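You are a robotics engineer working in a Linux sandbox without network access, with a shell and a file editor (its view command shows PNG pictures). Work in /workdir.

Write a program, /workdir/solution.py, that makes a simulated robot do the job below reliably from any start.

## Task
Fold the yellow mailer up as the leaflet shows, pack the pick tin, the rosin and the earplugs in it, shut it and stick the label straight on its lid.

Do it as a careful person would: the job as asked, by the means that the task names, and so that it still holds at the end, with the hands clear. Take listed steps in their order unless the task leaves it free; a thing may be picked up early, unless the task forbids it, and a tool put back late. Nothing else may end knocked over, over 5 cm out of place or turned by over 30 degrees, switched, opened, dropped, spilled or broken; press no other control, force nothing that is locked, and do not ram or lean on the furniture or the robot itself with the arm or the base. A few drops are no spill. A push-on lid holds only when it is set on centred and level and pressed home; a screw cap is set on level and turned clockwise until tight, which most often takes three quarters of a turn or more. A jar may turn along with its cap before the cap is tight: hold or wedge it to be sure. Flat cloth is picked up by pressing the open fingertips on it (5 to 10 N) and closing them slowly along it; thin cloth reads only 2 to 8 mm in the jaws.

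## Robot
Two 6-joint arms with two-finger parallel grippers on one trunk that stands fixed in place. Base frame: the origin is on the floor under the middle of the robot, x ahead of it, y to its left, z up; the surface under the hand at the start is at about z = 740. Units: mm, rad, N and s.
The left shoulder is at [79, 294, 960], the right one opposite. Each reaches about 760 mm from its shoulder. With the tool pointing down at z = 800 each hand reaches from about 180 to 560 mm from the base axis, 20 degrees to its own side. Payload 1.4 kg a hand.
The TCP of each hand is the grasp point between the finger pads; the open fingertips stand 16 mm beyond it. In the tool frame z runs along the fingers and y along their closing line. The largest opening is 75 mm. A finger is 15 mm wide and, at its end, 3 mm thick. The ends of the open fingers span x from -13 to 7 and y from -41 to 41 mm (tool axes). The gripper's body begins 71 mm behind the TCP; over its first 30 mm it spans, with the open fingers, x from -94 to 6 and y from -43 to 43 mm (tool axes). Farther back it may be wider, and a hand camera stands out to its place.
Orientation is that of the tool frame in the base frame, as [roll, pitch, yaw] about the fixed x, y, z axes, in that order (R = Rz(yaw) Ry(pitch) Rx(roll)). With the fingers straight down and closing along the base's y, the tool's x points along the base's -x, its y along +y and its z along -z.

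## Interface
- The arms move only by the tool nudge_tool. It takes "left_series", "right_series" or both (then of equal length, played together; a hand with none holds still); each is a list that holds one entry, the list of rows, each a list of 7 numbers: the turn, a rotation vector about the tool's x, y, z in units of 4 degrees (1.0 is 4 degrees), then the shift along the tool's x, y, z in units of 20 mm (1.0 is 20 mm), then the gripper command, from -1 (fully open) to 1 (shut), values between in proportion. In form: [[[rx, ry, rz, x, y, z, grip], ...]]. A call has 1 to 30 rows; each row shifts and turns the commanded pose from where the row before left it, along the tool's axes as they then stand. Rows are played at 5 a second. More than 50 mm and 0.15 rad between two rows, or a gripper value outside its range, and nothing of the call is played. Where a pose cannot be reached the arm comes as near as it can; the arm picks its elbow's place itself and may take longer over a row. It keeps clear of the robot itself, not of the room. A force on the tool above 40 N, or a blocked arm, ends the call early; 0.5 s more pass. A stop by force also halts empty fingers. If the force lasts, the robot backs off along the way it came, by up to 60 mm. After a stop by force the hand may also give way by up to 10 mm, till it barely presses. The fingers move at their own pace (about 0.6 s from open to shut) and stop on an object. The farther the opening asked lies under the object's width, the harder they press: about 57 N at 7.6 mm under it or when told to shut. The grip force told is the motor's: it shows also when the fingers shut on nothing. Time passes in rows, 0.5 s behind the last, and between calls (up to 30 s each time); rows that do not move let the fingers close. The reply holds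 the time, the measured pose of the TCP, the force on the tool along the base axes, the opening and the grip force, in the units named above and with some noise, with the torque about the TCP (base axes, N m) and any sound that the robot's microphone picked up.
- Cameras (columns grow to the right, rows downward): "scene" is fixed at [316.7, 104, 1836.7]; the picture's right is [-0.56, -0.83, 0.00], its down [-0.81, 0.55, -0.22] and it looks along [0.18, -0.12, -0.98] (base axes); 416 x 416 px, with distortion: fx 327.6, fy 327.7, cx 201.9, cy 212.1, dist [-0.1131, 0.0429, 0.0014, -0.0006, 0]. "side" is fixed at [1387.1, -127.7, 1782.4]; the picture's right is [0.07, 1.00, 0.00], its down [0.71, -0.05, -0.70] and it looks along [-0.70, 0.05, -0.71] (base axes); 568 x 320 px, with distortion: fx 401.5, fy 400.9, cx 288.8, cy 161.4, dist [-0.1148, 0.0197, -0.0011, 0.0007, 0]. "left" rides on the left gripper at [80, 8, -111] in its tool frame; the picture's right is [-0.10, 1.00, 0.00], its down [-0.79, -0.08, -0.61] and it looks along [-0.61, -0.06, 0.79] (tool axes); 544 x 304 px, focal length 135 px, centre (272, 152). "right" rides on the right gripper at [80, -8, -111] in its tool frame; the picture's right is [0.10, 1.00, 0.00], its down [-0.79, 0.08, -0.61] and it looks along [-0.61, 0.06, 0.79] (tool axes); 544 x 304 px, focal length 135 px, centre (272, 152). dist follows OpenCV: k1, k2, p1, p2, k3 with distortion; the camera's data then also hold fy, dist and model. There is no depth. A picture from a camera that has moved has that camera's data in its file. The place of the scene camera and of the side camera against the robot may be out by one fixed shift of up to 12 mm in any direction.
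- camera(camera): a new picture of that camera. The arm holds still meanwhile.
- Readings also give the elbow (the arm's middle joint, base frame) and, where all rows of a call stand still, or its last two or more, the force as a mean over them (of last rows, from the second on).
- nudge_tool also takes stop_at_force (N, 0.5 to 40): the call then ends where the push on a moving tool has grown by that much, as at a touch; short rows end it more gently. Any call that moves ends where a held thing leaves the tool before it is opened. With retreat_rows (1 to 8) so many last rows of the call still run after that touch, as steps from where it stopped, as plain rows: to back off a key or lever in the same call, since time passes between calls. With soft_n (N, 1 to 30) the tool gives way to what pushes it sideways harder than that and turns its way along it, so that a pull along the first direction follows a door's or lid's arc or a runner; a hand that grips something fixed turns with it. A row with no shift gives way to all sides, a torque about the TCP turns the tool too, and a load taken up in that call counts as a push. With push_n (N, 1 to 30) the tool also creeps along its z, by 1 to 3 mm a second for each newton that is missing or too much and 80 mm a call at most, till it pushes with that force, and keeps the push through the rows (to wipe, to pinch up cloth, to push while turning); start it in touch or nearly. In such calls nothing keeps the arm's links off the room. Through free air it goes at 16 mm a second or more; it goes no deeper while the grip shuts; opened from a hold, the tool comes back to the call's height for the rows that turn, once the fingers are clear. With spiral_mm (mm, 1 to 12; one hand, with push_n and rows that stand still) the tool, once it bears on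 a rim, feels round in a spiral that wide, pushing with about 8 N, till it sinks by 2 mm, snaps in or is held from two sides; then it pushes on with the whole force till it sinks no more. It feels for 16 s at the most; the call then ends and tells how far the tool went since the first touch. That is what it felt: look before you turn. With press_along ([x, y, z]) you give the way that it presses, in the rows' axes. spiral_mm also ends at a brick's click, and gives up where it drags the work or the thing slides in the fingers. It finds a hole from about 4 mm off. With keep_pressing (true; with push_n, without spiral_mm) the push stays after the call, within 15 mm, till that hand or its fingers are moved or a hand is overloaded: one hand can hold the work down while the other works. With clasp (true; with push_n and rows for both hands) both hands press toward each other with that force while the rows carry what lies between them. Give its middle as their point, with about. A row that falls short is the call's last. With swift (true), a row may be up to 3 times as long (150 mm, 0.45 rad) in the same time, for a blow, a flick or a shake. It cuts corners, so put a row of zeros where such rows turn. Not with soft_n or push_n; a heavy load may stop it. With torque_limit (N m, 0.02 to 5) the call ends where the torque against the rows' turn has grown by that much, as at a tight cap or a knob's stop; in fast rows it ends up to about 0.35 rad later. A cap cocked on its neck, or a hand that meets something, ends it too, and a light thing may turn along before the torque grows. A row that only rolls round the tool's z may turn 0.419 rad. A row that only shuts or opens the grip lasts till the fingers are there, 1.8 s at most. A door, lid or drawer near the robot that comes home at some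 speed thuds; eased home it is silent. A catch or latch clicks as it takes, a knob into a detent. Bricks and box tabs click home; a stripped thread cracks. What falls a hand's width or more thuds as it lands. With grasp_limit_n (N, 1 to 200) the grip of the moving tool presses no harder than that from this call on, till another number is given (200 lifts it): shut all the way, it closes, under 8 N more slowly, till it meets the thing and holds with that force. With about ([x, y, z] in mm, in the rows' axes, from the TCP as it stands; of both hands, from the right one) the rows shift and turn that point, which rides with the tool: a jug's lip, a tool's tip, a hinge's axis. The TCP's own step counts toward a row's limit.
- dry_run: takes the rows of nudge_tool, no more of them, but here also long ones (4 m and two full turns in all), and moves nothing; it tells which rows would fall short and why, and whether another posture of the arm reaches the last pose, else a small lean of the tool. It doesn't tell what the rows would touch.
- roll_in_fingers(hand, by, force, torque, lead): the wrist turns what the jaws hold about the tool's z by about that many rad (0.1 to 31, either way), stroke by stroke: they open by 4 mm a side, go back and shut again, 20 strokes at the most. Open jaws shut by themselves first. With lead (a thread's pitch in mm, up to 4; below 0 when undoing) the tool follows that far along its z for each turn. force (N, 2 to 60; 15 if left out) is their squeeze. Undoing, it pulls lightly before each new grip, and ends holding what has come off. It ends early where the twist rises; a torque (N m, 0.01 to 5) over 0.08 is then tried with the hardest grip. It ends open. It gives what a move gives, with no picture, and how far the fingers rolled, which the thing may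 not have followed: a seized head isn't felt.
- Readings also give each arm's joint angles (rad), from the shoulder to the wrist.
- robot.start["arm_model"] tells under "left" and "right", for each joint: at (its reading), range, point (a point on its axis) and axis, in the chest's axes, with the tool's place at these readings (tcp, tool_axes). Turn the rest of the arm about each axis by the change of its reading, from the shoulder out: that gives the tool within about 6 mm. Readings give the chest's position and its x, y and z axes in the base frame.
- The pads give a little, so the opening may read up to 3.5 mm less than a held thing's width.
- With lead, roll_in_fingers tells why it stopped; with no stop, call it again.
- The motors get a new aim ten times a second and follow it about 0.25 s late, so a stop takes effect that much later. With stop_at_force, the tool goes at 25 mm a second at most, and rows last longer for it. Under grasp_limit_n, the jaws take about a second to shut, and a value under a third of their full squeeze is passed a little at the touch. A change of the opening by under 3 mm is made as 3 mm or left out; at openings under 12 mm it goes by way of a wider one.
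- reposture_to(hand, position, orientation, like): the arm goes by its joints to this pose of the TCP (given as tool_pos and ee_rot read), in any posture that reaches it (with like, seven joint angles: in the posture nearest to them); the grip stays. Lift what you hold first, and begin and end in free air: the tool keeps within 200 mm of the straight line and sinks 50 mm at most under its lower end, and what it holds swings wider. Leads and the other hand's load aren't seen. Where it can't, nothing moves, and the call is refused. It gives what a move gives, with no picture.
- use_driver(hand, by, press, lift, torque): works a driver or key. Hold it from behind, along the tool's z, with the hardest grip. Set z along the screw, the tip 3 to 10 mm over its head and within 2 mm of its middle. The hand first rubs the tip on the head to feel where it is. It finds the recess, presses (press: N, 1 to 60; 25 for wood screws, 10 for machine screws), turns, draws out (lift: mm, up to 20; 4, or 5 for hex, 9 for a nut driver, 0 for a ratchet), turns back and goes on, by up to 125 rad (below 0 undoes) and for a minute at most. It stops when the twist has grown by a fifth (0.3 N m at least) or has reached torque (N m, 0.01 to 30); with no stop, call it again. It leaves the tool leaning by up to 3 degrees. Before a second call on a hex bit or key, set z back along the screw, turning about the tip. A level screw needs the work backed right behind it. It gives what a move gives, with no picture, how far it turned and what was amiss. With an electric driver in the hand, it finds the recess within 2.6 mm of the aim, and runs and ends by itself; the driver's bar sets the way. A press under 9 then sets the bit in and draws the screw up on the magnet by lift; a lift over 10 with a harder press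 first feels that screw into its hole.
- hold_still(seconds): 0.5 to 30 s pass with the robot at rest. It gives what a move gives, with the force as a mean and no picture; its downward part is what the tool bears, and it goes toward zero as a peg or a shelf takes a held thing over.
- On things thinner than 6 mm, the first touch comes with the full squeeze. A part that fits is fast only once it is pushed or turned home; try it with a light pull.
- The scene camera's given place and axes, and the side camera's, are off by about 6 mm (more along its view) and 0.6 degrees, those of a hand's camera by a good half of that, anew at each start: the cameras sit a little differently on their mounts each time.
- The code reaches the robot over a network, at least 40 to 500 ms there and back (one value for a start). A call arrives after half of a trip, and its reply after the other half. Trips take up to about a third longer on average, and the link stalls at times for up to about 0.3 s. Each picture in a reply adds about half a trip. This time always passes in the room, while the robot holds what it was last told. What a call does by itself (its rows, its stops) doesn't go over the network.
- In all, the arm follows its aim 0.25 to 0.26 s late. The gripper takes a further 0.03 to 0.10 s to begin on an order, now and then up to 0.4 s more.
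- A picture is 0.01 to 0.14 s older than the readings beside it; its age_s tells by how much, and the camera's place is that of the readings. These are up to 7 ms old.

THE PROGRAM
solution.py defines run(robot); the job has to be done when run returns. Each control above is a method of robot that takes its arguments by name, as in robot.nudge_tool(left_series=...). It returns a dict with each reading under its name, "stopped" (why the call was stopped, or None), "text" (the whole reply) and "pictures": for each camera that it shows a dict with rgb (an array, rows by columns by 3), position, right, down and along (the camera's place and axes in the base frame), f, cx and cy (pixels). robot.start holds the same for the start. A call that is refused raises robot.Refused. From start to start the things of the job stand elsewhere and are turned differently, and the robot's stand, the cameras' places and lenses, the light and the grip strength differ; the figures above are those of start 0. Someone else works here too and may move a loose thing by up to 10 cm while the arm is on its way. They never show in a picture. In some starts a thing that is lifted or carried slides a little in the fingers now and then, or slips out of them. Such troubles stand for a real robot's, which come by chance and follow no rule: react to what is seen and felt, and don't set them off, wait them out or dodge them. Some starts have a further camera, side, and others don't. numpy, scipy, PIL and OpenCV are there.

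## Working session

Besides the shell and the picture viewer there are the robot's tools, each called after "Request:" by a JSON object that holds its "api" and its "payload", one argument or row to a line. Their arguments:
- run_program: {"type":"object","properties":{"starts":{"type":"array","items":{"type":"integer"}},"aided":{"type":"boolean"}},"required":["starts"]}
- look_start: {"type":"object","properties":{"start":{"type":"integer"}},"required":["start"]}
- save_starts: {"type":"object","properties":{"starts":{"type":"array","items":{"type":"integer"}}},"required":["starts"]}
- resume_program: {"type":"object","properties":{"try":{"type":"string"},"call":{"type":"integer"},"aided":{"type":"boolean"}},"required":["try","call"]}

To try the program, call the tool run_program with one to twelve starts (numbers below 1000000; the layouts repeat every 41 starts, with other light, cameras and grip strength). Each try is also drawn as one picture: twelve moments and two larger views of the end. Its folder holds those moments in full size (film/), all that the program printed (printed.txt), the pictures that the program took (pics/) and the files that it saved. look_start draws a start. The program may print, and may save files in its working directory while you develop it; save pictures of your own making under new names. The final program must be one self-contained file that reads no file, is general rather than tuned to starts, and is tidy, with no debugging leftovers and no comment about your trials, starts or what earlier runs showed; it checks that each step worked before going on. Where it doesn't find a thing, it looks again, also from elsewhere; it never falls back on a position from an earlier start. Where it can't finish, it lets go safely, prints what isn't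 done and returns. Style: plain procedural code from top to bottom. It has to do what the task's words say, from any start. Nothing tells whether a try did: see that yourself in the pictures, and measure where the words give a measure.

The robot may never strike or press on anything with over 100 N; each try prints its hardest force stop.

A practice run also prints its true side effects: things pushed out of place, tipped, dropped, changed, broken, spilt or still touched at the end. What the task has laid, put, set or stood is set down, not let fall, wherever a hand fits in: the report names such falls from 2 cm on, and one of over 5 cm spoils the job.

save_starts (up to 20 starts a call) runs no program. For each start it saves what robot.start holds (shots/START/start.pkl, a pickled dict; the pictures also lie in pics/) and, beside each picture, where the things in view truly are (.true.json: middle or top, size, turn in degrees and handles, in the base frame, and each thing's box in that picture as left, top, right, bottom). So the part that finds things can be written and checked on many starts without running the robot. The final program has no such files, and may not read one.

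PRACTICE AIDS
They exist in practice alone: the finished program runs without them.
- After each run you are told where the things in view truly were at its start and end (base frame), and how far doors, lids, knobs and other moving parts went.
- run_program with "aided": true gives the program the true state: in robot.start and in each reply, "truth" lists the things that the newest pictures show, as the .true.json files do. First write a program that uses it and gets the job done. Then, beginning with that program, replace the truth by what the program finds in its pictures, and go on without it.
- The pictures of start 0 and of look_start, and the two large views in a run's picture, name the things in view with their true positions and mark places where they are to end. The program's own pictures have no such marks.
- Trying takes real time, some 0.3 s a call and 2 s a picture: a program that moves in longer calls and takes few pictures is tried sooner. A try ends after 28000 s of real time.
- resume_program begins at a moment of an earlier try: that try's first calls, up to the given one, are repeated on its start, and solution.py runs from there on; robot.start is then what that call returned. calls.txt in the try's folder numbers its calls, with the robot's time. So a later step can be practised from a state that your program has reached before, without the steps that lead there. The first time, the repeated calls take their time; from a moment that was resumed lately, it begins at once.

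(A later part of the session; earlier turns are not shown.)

```bash
cd /workdir && wc -l src/*.py && cat src/50_pack.py
```

```text
  366 src/10_motion.py
  411 src/20_vision.py
  125 src/25_paths.py
   52 src/30_survey.py
  106 src/35_things.py
   74 src/38_observe.py
  423 src/40_fold.py
  142 src/50_pack.py
  135 src/60_lid.py
   71 src/70_label.py
   80 src/90_run.py
 1985 total


# ---------------------------------------------------------------- packing

PACKED = {'pick tin': (3, -28, 0), 'rosin': (3, 35, 0), 'earplugs': (3, -20, 16)}   # the earplugs lie on the tin
HELD = vec(-1, 0, 10) - rot_y(28) @ (7, 0, 0)   # an item's middle in the tool frame, a little ahead of the pads


def gap_between(box, other):
    corners = corners_of(box)
    return box_distance(np.linspace(corners, np.roll(corners, -1, axis=0), 12), other).min()


def first_free(hand, ways):
    """The first of these ways to an item that the hand can reach from above."""
    for slack, way in itertools.product((2, 8, SLACK), ways):
        postures = [joints_for(hand, raised(way, by), slack=slack) for by in (0, 70)]
        if all(q is not None for q in postures) and room(hand, postures, ('table', *ITEMS)).min() > 5:
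            return way
    raise Mishap('the item lies where it cannot be reached')


def push_item(name, x, y):
    """Slide an item over the table under a fingertip, first sideways and then forward or back."""
    box = seek_item(name)
    top = box.middle + box.size[2] / 2 * UP
    ways = [Way(top, tool(0, np.clip((top[0] - 330) / 10, -12, 12) + tilt, roll)) for tilt, roll in ((0, 0), (10, -25), (15, -40))]
    hold('left', top, first_free('left', ways).rot, 5)
    missed = where('left').point[2] < top[2] - 8
    for corner in () if missed else (vec(top[0], y, top[2]), vec(x, y, top[2])):
        before, S.arm['left'].holding = S.arm['left'].holding, S.arm['left'].holding._replace(point=corner)
        move('left', S.arm['left'].holding._replace(force=2 * unit(corner - before.point) - 5 * UP), step=10, rest=1)
    let_go('left')
    S.things[name] = box if missed else box._replace(middle=vec(x, y, box.middle[2]))


def make_room():
    """Put the items in a row, out of the blank's way and with room for the fingers between them."""
    def is_handy(name):
        box = S.things[name]
        return (corners_of(box)[:, 1].min() > S.work[1] + 300 and 290 < box.middle[0] < 580
                and all(gap_between(box, S.things[other]) > 18 for other in ITEMS if other != name))

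    row = max(S.work[1] + 358, placed(S.mailer, EDGE_PANEL, EDGE_POINT)[:, 1].max() + 65)
    for name in ITEMS:
        seek_item(name)
    for _ in range(9):
        lanes = dict(zip(sorted(ITEMS, key=lambda name: S.things[name].middle[0]), (320, 430, 535)))
        shifts = {name: vec(lanes[name], row) - S.things[name].middle[:2] for name in lanes if not is_handy(name)}
        shifts = {name: shift for name, shift in shifts.items() if np.hypot(*shift) > 12}
        if not shifts:
            return
        name = max(shifts, key=lambda name: lanes[name] * np.sign(shifts[name][0]))
        push_item(name, lanes[name], row)
        for name in ITEMS:
            seek_item(name)


def item_grip(name, box):
    """A grip across an item with the hand leaning as it must in the box."""
    point = box.middle + (10.5 - box.size[2] / 2) * UP
    fingers = [point + rot_z(box.yaw) @ (0, side * (box.size[1] / 2 + 10), 0) for side in (1, -1)]
    if any(box_distance(np.array(fingers), S.things[other]).min() < 8 for other in ITEMS if other in S.things and other != name):
        raise Mishap(f'the {name} lies too near another item')
    return first_free('left', [Way(point, tool(wrap(box.yaw + half_turn), 28), tip=HELD) for half_turn in (0, 180)])


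def pick_up(name):
    box, width = seek_item(name), ITEMS[name][1]
    try:
        item_grip(name, box)
    except Mishap:
        push_item(name, 370, S.mailer['y'] + 235)
        box = seek_item(name)
    for _ in range(4):
        travel('left', raised(item_grip(name, box), 55), min(OPEN, width + 24), rest=1)
        settle('left')
        before, (box, exact) = box, find_item(snap('left'), name, box.middle * (1, 1, 0) + TABLE * UP, 40)
        box = S.things[name] = box if exact else seek_item(name)
        if np.linalg.norm(box.middle - before.middle) < 6:
            break
    grip = item_grip(name, box)
    move('left', raised(grip, 25), grip, step=8, rest=1)
    settle('left')
    set_jaws('left', SHUT, rest=6, grasp_limit_n=14)
    del S.things[name]
    S.arm['left'].source = grip
    move('left', raised(grip, 30), step=8, rest=1)
    S.arm['left'].load = [(*(HELD + rot_y(28) @ (x, y * width / 4, 2)), 14) for x in (-36, -12, 12, 36) for y in (-1, 1)]


def check_held(name):
    if abs(opening('left') - ITEMS[name][1] + 1) > 4.5:
        S.arm['left'].load = []
        S.fallen.append(name)
        raise Mishap(f'the {name} is not in the fingers')


def carry(over):
    """Take the item to this place over the box: level and low as far as the side wall, where the arm can do that."""
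    start, beside = where('left', HELD), over._replace(point=spot(-25, 175, 42))
    twist = to_vector(over.rot @ start.rot.T)
    ways = [Way(start.point + share * (beside.point - start.point), from_vector(min(1, 1.6 * share) * twist) @ start.rot,
                tip=HELD) for share in np.linspace(0.1, 1, 10)]
    ways += [raised(beside, 62), over._replace(point=over.point + along(-25, 30)), over]
    postures = [*itertools.accumulate(ways, lambda q, way: q if q is None else joints_for('left', way, q, 10),
                                      initial=S.arm['left'].goal)]
    if all(q is not None for q in postures) and room('left', postures, ITEMS).min() > 0:
        move('left', *ways, step=22, rest=1)
    else:
        travel('left', over, rest=1)


def set_down(name, place, height):
    """Lower an item into the box and move it up to the back wall, so that the tuck flap has room in front."""
    end = place._replace(point=place.point + along(9, 0))
    move('left', raised(place, 8), step=10)
    move('left', raised(place, 4), raised(end, 3), raised(end, 0, down=1.5), step=3, rest=2)
    set_jaws('left', ITEMS[name][1] + 12, grasp_limit_n=200)
    S.arm['left'].load = []
    move('left', raised(end, 8), raised(place, 25), raised(place, height), step=12)


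def pack(name):
    if not S.arm['left'].load:
        pick_up(name)
    check_held(name)
    x, y, z = PACKED[name]
    place = Way(spot(x, y, CARD + z + 10.5), facing('left', 0, 28), tip=HELD)
    carry(raised(place, 92 - z))
    settle('left')
    snap('left')
    check_held(name)
    set_down(name, place, 95 - z)
    snap('left')


def lies_in_box(name):
    floor = spot(0, 0, CARD + PACKED[name][2])
    boxes = [find_thing(view, name, floor, 60)[0] for view in S.views]
    places = [rot_z(-S.mailer['yaw']) @ (box.middle - floor) for box in boxes if box]
    return not S.arm['left'].load and any(abs(x) < 45 and abs(y) < 85 for x, y, _ in places)
```

View /workdir/v/m.png

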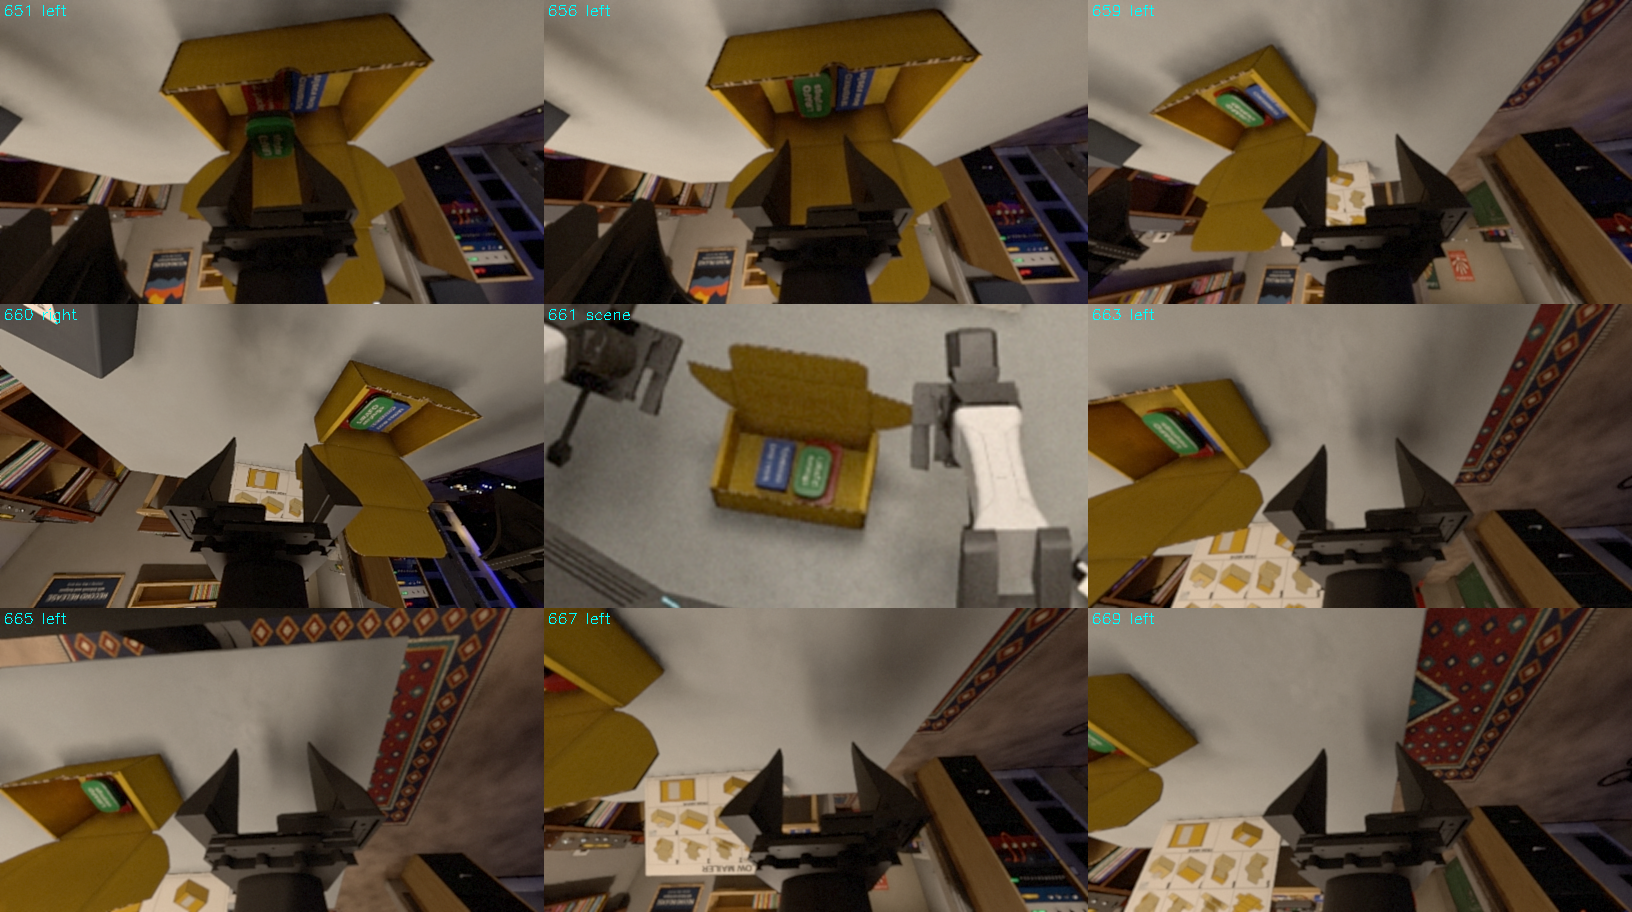

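```bash
cd /workdir && cat src/10_motion.py src/25_paths.py
```

```text
"""Fold the mailer, pack it, shut it and label it.

Lengths are in mm, forces in N, angles of poses and creases in degrees.
"""
import contextlib
import itertools
import re
from collections import namedtuple
from types import SimpleNamespace

import cv2
import numpy as np
from scipy.ndimage import map_coordinates
from scipy.sparse.csgraph import dijkstra
from scipy.spatial.distance import cdist
from scipy.spatial.transform import Rotation

HANDS = ('left', 'right')
SIDE = {'left': 1, 'right': -1}
OTHER = {'left': 'right', 'right': 'left'}
TABLE = 740.0
UP = np.array([0.0, 0.0, 1.0])

S = SimpleNamespace()  # the robot and all that is known so far


class Mishap(Exception):
    """A move did not go as planned; its step may be tried again."""


class GiveUp(Exception):
    """A step of the job cannot be done."""


# ---------------------------------------------------------------- geometry

def turn(axis, rad):
    x, y, z = axis
    k = np.array([[0, -z, y], [z, 0, -x], [-y, x, 0]])
    return np.eye(3) + np.sin(rad) * k + (1 - np.cos(rad)) * k @ k


def rot_x(deg):
    return turn((1, 0, 0), np.radians(deg))


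def rot_y(deg):
    return turn((0, 1, 0), np.radians(deg))


def rot_z(deg):
    return turn((0, 0, 1), np.radians(deg))


def from_vector(vector):
    size = np.linalg.norm(vector)
    return turn(vector / size, size) if size > 1e-12 else np.eye(3)


def to_vector(rot):
    return Rotation.from_matrix(rot).as_rotvec()


def vec(*values):
    return np.array(values, float)


def unit(vector):
    return vector / np.linalg.norm(vector, axis=-1, keepdims=True).clip(1e-9)


def limited(vector, size):
    return unit(vector) * min(np.linalg.norm(vector), size)


def cos(deg):
    return np.cos(np.radians(deg))


def sin(deg):
    return np.sin(np.radians(deg))


def wrap(deg, period=360):
    return (deg + period / 2) % period - period / 2


def between(*keys, parts=5):
    return [values for start, end in zip(keys, keys[1:]) for values in np.linspace(start, end, parts + 1)[1:]]


def tool(yaw=0, tilt=0, roll=0, spin=0):
    """Tool pointing down, its fingers tilted ahead and rolled to the left, all turned by yaw."""
    return rot_z(yaw) @ rot_x(roll) @ rot_y(-tilt) @ np.diag([-1.0, 1, -1]) @ rot_z(spin)


# ---------------------------------------------------------------- arms

JOINTS = [0, 1, 3, 4, 5, 6]                         # the readings that belong to real joints
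STIFFNESS = vec(80, 80, 80, 10, 10, 10)             # N m / rad
STICTION = vec(4.5, 14, 11, 7, 7.5, 7) / 1000       # rad by which a joint trails its aim
TIP = vec(0, 0, 14)                                 # end of the shut fingers in the tool frame
EYE, GAZE = vec(80, 0, -111), vec(-0.61, 0, 0.79)   # place and axis of the hand's camera in the tool frame
OPEN, SHUT = 75, 0
SLACK = 15                                          # degrees that the tool may be off where a joint is at its end
POSTURES = vec(0.5, 0.7, 1.4, 0.7, 1.57, 1.2), vec(0.5, 0.7, 1.4, 0.7, 1.57, -1.2)

Way = namedtuple('Way', 'point rot force tip jaws', defaults=((0, 0, 0), TIP, None))
Box = namedtuple('Box', 'middle yaw size')
STAND = Box(vec(0, 0, 825), 0, (320, 900, 50))      # the plate that carries the arms


def read_arm(hand):
    model = S.reading['arm_model'][hand]
    chest = np.array(S.reading['chest position'])
    return SimpleNamespace(
        at=np.array(model['at'])[JOINTS], limits=np.array(model['range'])[JOINTS],
        points=np.array(model['point'])[JOINTS] + chest, axes=unit(np.array(model['axis'])[JOINTS]),
        tcp=np.array(model['tcp']) + chest, rot=Rotation.from_matrix(np.array(model['tool_axes']).T).as_matrix(),
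        aim=read_pose(hand), astray=False, offset=np.zeros(6), mount=np.zeros(6),
        opening=OPEN, load=[], source=None, holding=None)


def forward(hand, q):
    """Place, orientation and Jacobian of the TCP."""
    arm = S.arm[hand]
    rot, shift, points, axes = np.eye(3), np.zeros(3), [], []
    for point, axis, angle in zip(arm.points, arm.axes, q - arm.at):
        points.append(rot @ point + shift)
        axes.append(rot @ axis)
        rot = rot @ turn(axis, angle)
        shift = points[-1] - rot @ point
    tcp = rot @ arm.tcp + shift
    return tcp, rot @ arm.rot, np.vstack([np.cross(axes, tcp - points).T, np.transpose(axes)])


def joint_range(hand):
    arm = S.arm[hand]
    return (arm.limits + arm.offset[:, None] + [0.03, -0.03]).T


def clear_of_stand(way):
    """The way with the tool leaning ahead as far as its camera needs to keep off the robot's stand."""
    lever = way.rot @ (EYE - way.tip)
    eye = way.point + lever
    lack = STAND.size[0] / 2 + 47 - max(0, eye[2] - 885) - eye[0]
    return way._replace(rot=rot_y(np.degrees(max(lack, 0) / max(lever[2], 60))) @ way.rot)


def joints_for(hand, way, near=None, slack=SLACK):
    """Joint angles that put the tip at its point, with the tool turned as asked or at most slack degrees
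    otherwise; None where there are none."""
    low, high = joint_range(hand)
    way, best = clear_of_stand(way), (slack, None)
    for q in (S.arm[hand].goal if near is None else near, *POSTURES):
        for count in range(40):
            tcp, rot, jacobian = forward(hand, q)
            miss, twist = way.point - tcp - rot @ way.tip, to_vector(way.rot @ rot.T)
            weight, damping = (200, 25) if count < 8 else (25, 500)
            jacobian = np.vstack([jacobian[:3] + np.cross(jacobian[3:].T, rot @ way.tip).T, weight * jacobian[3:]])
            for _ in range(2):
                change = np.linalg.solve(jacobian.T @ jacobian + damping * np.eye(6),
                                         jacobian.T @ np.r_[miss, weight * twist])
                jacobian[:, ((q <= low) & (change < 0)) | ((q >= high) & (change > 0))] = 0
            if np.abs(change).max() < 2e-4 and (count > 8 or np.linalg.norm(twist) < 1e-3):
                break
            q = np.clip(q + change * min(1, 0.4 / np.abs(change).max()), low, high)
        askew = np.degrees(np.linalg.norm(twist))
        if np.linalg.norm(miss) < 1.5 and askew < best[0]:
            best = askew, q
            if near is not None or askew < 1:
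                break
    return best[1]


def read_joints(hand):
    return np.array(S.reading[hand + '_joint angles'])[JOINTS]


def read_pose(hand):
    return (np.array(S.reading[hand + '_tool_pos']),
            Rotation.from_euler('xyz', S.reading[hand + '_ee_rot']).as_matrix())


def where(hand, tip=TIP):
    """Where a point of the tool really is, and how the tool is turned."""
    tcp, rot, _ = forward(hand, read_joints(hand) + S.arm[hand].offset)
    return Way(tcp + rot @ tip, rot, tip=tip)


def lag(hand):
    """The way from the fingertips to where they are meant to be."""
    tcp, rot, _ = forward(hand, S.arm[hand].goal)
    return tcp + rot @ TIP - where(hand).point


def felt(hand):
    return np.array(S.reading.get(hand + '_mean force', S.reading[hand + '_contact_force']))


def opening(hand):
    return S.reading[hand + '_opening']


def take_over(hand):
    """Plan on from where the arm has come to rest."""
    arm = S.arm[hand]
    arm.goal, arm.force, arm.drift = read_joints(hand) + arm.offset, np.zeros(3), np.zeros(6)


def motor_aim(hand, motors):
    arm = S.arm[hand]
    return *forward(hand, np.clip(motors, *(arm.limits + [0.005, -0.005]).T))[:2], arm.opening


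def aim_for(hand, q, force, tip):
    """The pose to command so that the soft arm rests at q while its tip pushes with this force."""
    arm = S.arm[hand]
    arm.drift = np.clip(arm.drift + (q - arm.goal) / 0.004, -1, 1)
    arm.goal, arm.force = q, force
    _, rot, jacobian = forward(hand, q)
    torque = (jacobian[:3].T @ force + jacobian[3:].T @ np.cross(rot @ tip, force)) / 1000
    motors = q - arm.offset + torque / STIFFNESS + arm.drift * STICTION
    return motor_aim(hand, motors)


def plan(hand, ways, step):
    """Aims that lead the tip along straight lines through these ways."""
    arm, aims = S.arm[hand], []
    for way in ways:
        arm.opening = arm.opening if way.jaws is None else way.jaws
        tcp, rot, _ = forward(hand, arm.goal)
        point, force, swing = tcp + rot @ way.tip, arm.force, to_vector(rot.T @ way.rot)
        rows = np.linalg.norm([way.point - point, swing, way.force - force], axis=1) / (step, 0.1, 4)
        rows = max(1, int(np.ceil(rows.max() - 0.02)))
        for share in np.arange(1, rows + 1) / rows:
            between = Way(point + share * (way.point - point), rot @ from_vector(share * swing), tip=way.tip)
            q = joints_for(hand, between, arm.goal)
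            if q is None or np.abs(q - arm.goal).max() > 0.7:
                take_over(hand)
                raise Mishap(f'the {hand} hand cannot reach {np.round(between.point)}')
            aims.append(aim_for(hand, q, force + share * (way.force - force), way.tip))
    return aims


def in_steps(hand, aims):
    """These aims, with more in between where a row cannot go that far."""
    steps, (start, facing) = [], S.arm[hand].aim
    for tcp, rot, jaws in aims:
        swing = to_vector(facing.T @ rot)
        parts = int(max(np.linalg.norm(tcp - start) / 49, np.linalg.norm(swing) / 0.147)) + 1
        steps += [(start + share * (tcp - start), facing @ from_vector(share * swing), jaws)
                  for share in np.arange(1, parts + 1) / parts]
        start, facing = tcp, rot
    return steps


def row_to(hand, tcp, rot, jaws):
    (start, facing), S.arm[hand].aim = S.arm[hand].aim, (tcp, rot)
    return [*(np.degrees(to_vector(facing.T @ rot)) / 4).tolist(), *(facing.T @ (tcp - start) / 20).tolist(),
            float(1 - 2 * jaws / OPEN)]


def play(aims, rest=0, **options):
    """Play the aims of one or both hands. Any stop takes the aims of both hands away,
    so a hand that holds something down is given its own back."""
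    moving, trouble = list(aims), None
    while any(aims.values()) or rest:
        aims = {hand: in_steps(hand, aims[hand]) for hand in aims}
        count, rest = max(map(len, aims.values())) + rest, 0
        for hand, steps in aims.items():
            steps += (steps[-1:] or [(*S.arm[hand].aim, S.arm[hand].opening)]) * (count - len(steps))
        S.reading = S.robot.nudge_tool(**options, **{hand + '_series': [[row_to(hand, *aim) for aim in steps[:30]]]
                                                     for hand, steps in aims.items()})
        S.clicks += S.reading['text'].count('click')
        stop = S.reading['stopped']
        lost = re.search(r'row (\d+).*held thing left', stop or '')
        aims = {hand: steps[int(lost[1]) - 1 if lost else 30:] for hand, steps in aims.items()}
        if stop:
            for hand in HANDS:
                aims.setdefault(hand, [] if trouble else [(*S.arm[hand].aim, S.arm[hand].opening)])
                S.arm[hand].aim, S.arm[hand].astray = read_pose(hand), True
        if not lost and (stop or 'out of reach' in S.reading['text']):
            for hand in HANDS if trouble else moving:
                S.arm[hand].aim, S.arm[hand].astray = read_pose(hand), True
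                take_over(hand)
            aims = {hand: aims[hand] for hand in aims if not trouble and hand not in moving}
            trouble, options = stop or 'a pose was out of reach', {}
    if trouble:
        raise Mishap(trouble)


def renew_aim(hand):
    """Rows are steps from the robot's own aim, which a stop leaves only roughly known. In free air it is set anew."""
    tcp, rot = S.arm[hand].aim
    with contextlib.suppress(S.robot.Refused):
        S.reading = S.robot.reposture_to(hand=hand, position=tcp.tolist(), like=S.reading[hand + '_joint angles'],
                                         orientation=Rotation.from_matrix(rot).as_euler('xyz').tolist())
        S.arm[hand].astray = bool(S.reading['stopped'])


def move(hand, *ways, step=30, rest=0, jaws=None, **options):
    """Lead the tip along straight lines, by step mm a row."""
    if jaws is not None:
        S.arm[hand].opening = jaws
    play({hand: plan(hand, ways, step)}, rest, **options)


def plan_swing(hand, ways):
    """Aims that turn all joints evenly from way to way."""
    arm, aims = S.arm[hand], []
    for way in ways:
        start, end = arm.goal, joints_for(hand, way)
        if end is None:
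            take_over(hand)
            raise Mishap(f'the {hand} hand cannot reach {np.round(way.point)}')
        rows = int(np.linalg.norm((end - start) * vec(1.3, 1, 1, 1, 1, 1)) / 0.12) + 1
        aims += [aim_for(hand, start + (end - start) * row / rows, np.zeros(3), TIP) for row in range(1, rows + 1)]
    return aims


def swing(hand, *ways, rest=0, jaws=None):
    """Go through free air."""
    if jaws is not None:
        S.arm[hand].opening = jaws
    play({hand: plan_swing(hand, ways)}, rest)


def settle(hand, within=1.5):
    """Take up what the joints' friction has left of the last move."""
    arm = S.arm[hand]
    for _ in range(3):
        miss = arm.goal - arm.offset - read_joints(hand)
        if np.linalg.norm(forward(hand, arm.goal)[0] - where(hand, np.zeros(3)).point) < within:
            return
        off = np.abs(miss) > 0.002
        onward = arm.drift * miss > 0
        drift = np.where(onward, arm.drift + miss / STICTION, 0.9 * np.sign(miss))
        arm.drift = np.where(off, drift, 0).clip(-2.5, 2.5)
        play({hand: [motor_aim(hand, arm.goal - arm.offset + arm.drift * STICTION)]}, rest=1)


def follow(hand, ways, across, extra=0):
    """Take the ways one by one; while a load keeps the tip off its place along the direction across, push harder.
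    Gives the extra force that it has come to."""
    for way in ways:
        move(hand, way._replace(force=way.force + extra * across), step=10, rest=1)
        extra = np.clip(extra + (way.point - where(hand, way.tip).point) @ across / 9, -3, 3)
    return extra


def set_jaws(hand, width, rest=3, **options):
    S.arm[hand].opening = width
    play({hand: []}, rest, **options)


def wait(seconds):
    S.reading = S.robot.hold_still(seconds=seconds)


def begin(robot):
    S.robot, S.reading = robot, robot.start
    S.arm = {hand: read_arm(hand) for hand in HANDS}
    S.things, S.clicks, S.latched, S.fallen = {'stand': STAND}, 0, [], []
    for hand in HANDS:
        take_over(hand)


# ---------------------------------------------------------------- ways through free air

FINGER = [(0, 2, 10, 6), (-8, 3, -2, 9), (-2, 5, -18, 9), (-20, 4, -14, 9), (-34, 6, -28, 10), (-6, 9, -38, 13),
          (-50, 9, -42, 12), (-28, 12, -52, 15), (-2, 13, -58, 14), (-68, 12, -56, 14), (-88, 13, -62, 13)]
RAIL = [(x, y, -82, 16) for x in (-82, -56, -32, -6) for y in (-37, -12, 12, 37)]
MOTORS = [(-44, 0, -112, 34), (-44, 0, -140, 34), (-44, 0, -168, 34)]
CAMERA = [(82, 0, -112, 22), (52, 0, -120, 12), (28, 0, -122, 12), (2, 0, -122, 14)]


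def arm_balls(hand):
    """Balls that fill an arm's shape: for each joint, the centres and radii of those that it carries."""
    arm = S.arm[hand]
    shoulder, elbow, wrist, hinge = arm.points[1:5]
    knee = wrist + 0.97 * turn(arm.axes[3], 0.24) @ (elbow - wrist)
    fingers = [(x, side * (y + arm.opening / 2), z, radius) for x, y, z, radius in FINGER for side in (1, -1)]
    balls = np.array(fingers + RAIL + MOTORS + CAMERA + arm.load, float)
    return {1: (np.linspace(shoulder, elbow, 7), np.full(7, 44)), 2: (np.linspace(knee, wrist, 8), np.full(8, 38)),
            3: (np.array([hinge + 30 * arm.axes[4], (wrist + hinge) / 2]), np.full(2, 38)),
            5: (arm.tcp + balls[:, :3] @ arm.rot.T, balls[:, 3])}


def balls_at(hand, postures):
    """The balls' centres for each of these postures, and their radii."""
    arm, balls = S.arm[hand], arm_balls(hand)
    rot, shift, centres = np.eye(3)[None], np.zeros((1, 3)), []
    for joint, angles in enumerate((np.atleast_2d(postures) - arm.at).T):
        pivot = rot @ arm.points[joint] + shift
        rot = rot @ Rotation.from_rotvec(np.outer(angles, arm.axes[joint])).as_matrix()
        shift = pivot - rot @ arm.points[joint]
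        if joint in balls:
            centres.append(balls[joint][0] @ rot.transpose(0, 2, 1) + shift[:, None])
    return np.concatenate(centres, axis=1), np.concatenate([radii for _, radii in balls.values()])


def card_distance(points, mailer, skip=()):
    """How far the points are from the mailer; 80 stands for more."""
    distance = np.full(points.shape[:-1], 80.0)
    for name, (rot, shift) in unfold(mailer).items():
        local, corners = (points - shift) @ rot, np.array(PANELS[name].outline, float)
        near = np.linalg.norm(local - local.clip((*corners.min(axis=0), 0), (*corners.max(axis=0), 0)), axis=-1) < 80
        if name not in skip and near.any():
            sides, offsets = np.roll(corners, -1, axis=0) - corners, local[near][:, None, :2] - corners
            cross = sides[:, 0] * offsets[..., 1] - sides[:, 1] * offsets[..., 0]
            shares = ((offsets * sides).sum(axis=-1) / (sides ** 2).sum(axis=-1)).clip(0, 1)
            beside = np.linalg.norm(offsets - shares[..., None] * sides, axis=-1).min(axis=1)
            beside[(cross >= 0).all(axis=1) | (cross <= 0).all(axis=1)] = 0
            distance[near] = np.minimum(distance[near], np.hypot(beside, local[near][:, 2]) - CARD / 2)
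    return distance


def box_distance(points, box):
    local = (points - box.middle) @ rot_z(box.yaw)
    return np.linalg.norm((np.abs(local) - np.array(box.size) / 2).clip(0), axis=-1)


def room(hand, postures, skip=()):
    """For each posture, how far the arm keeps from all around it that is not named in skip."""
    centres, radii = balls_at(hand, postures)
    others, sizes = balls_at(OTHER[hand], S.arm[OTHER[hand]].goal)
    gaps = [(cdist(centres.reshape(-1, 3), others[0]) - sizes).min(axis=1).reshape(centres.shape[:2]),
            card_distance(centres, S.mailer, skip), centres[..., 2] - TABLE + 100 * ('table' in skip)]
    gaps += [box_distance(centres, box) for name, box in S.things.items() if name not in skip]
    return (np.min(gaps, axis=0) - radii).min(axis=1)


def stations(start, end, step):
    return np.linspace(start, end, int(np.linalg.norm((end - start) * vec(1.3, 1, 1, 1, 1, 1)) / step) + 2)


def route(hand, end):
    """The postures of a short way to the end that keeps clear of everything."""
    arm, chance = S.arm[hand], np.random.default_rng(1)
    ends = np.array([arm.goal, end])
    tight, places = room(hand, ends), balls_at(hand, ends)[0]

    def is_clear(postures, margin):
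        away = np.linalg.norm(balls_at(hand, postures)[0][:, None] - places, axis=-1).mean(axis=-1)
        return room(hand, postures) > np.minimum(margin, (tight - 2 + away * margin / 150).min(axis=1))

    if is_clear(stations(*ends, 0.04), 25).all():
        return [end]
    nodes = [*ends, joints_for(hand, home(hand))]
    for posture in ends:
        tcp, rot, _ = forward(hand, posture)
        for back, up, out in itertools.product((0, 50, 110), (0, 50, 120), (0, 100)):
            point = tcp + rot @ TIP - back * rot[:, 2] + (0, SIDE[hand] * out, up)
            nodes.append(joints_for(hand, Way(point, rot), posture))
    nodes = np.array([node for node in nodes if node is not None])
    for margin in (25, 18, 12, 6):
        blend = chance.random((50, 1))
        more = blend * chance.choice(nodes, 50) + (1 - blend) * chance.choice(nodes, 50) + chance.normal(0, 0.2, (50, 6))
        usable = np.vstack([nodes[2:], more.clip(*joint_range(hand))])
        usable = np.vstack([ends, usable[is_clear(usable, margin)]])
        lengths, tried = cdist(usable, usable) + 0.3, set()
        for _ in range(400):
            before, path = dijkstra(lengths, indices=1, return_predecessors=True)[1], [0]
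            while before[path[-1]] >= 0:
                path.append(before[path[-1]])
            if path[-1] != 1:
                break
            legs = [leg for leg in zip(path, path[1:]) if leg not in tried]
            if not legs:
                return usable[path[1:]]
            leg = min(legs, key=min)
            tried.add(leg)
            if not is_clear(stations(*usable[list(leg)], 0.04), margin).all():
                lengths[leg] = lengths[leg[::-1]] = 0
    raise Mishap(f'the {hand} hand finds no free way')


def travel(hand, way, jaws=None, rest=0):
    """Go round all that is in the way; the jaws take their opening on the way."""
    arm, end = S.arm[hand], joints_for(hand, way)
    if end is None:
        raise Mishap(f'the {hand} hand cannot reach {np.round(way.point)}')
    if jaws is not None:
        arm.opening = jaws
    aims = []
    for posture in route(hand, end):
        aims += aims[-1:] + [aim_for(hand, q, np.zeros(3), TIP) for q in stations(arm.goal, posture, 0.12)[1:]]
    play({hand: aims}, rest)
    if arm.astray:
        renew_aim(hand)
```

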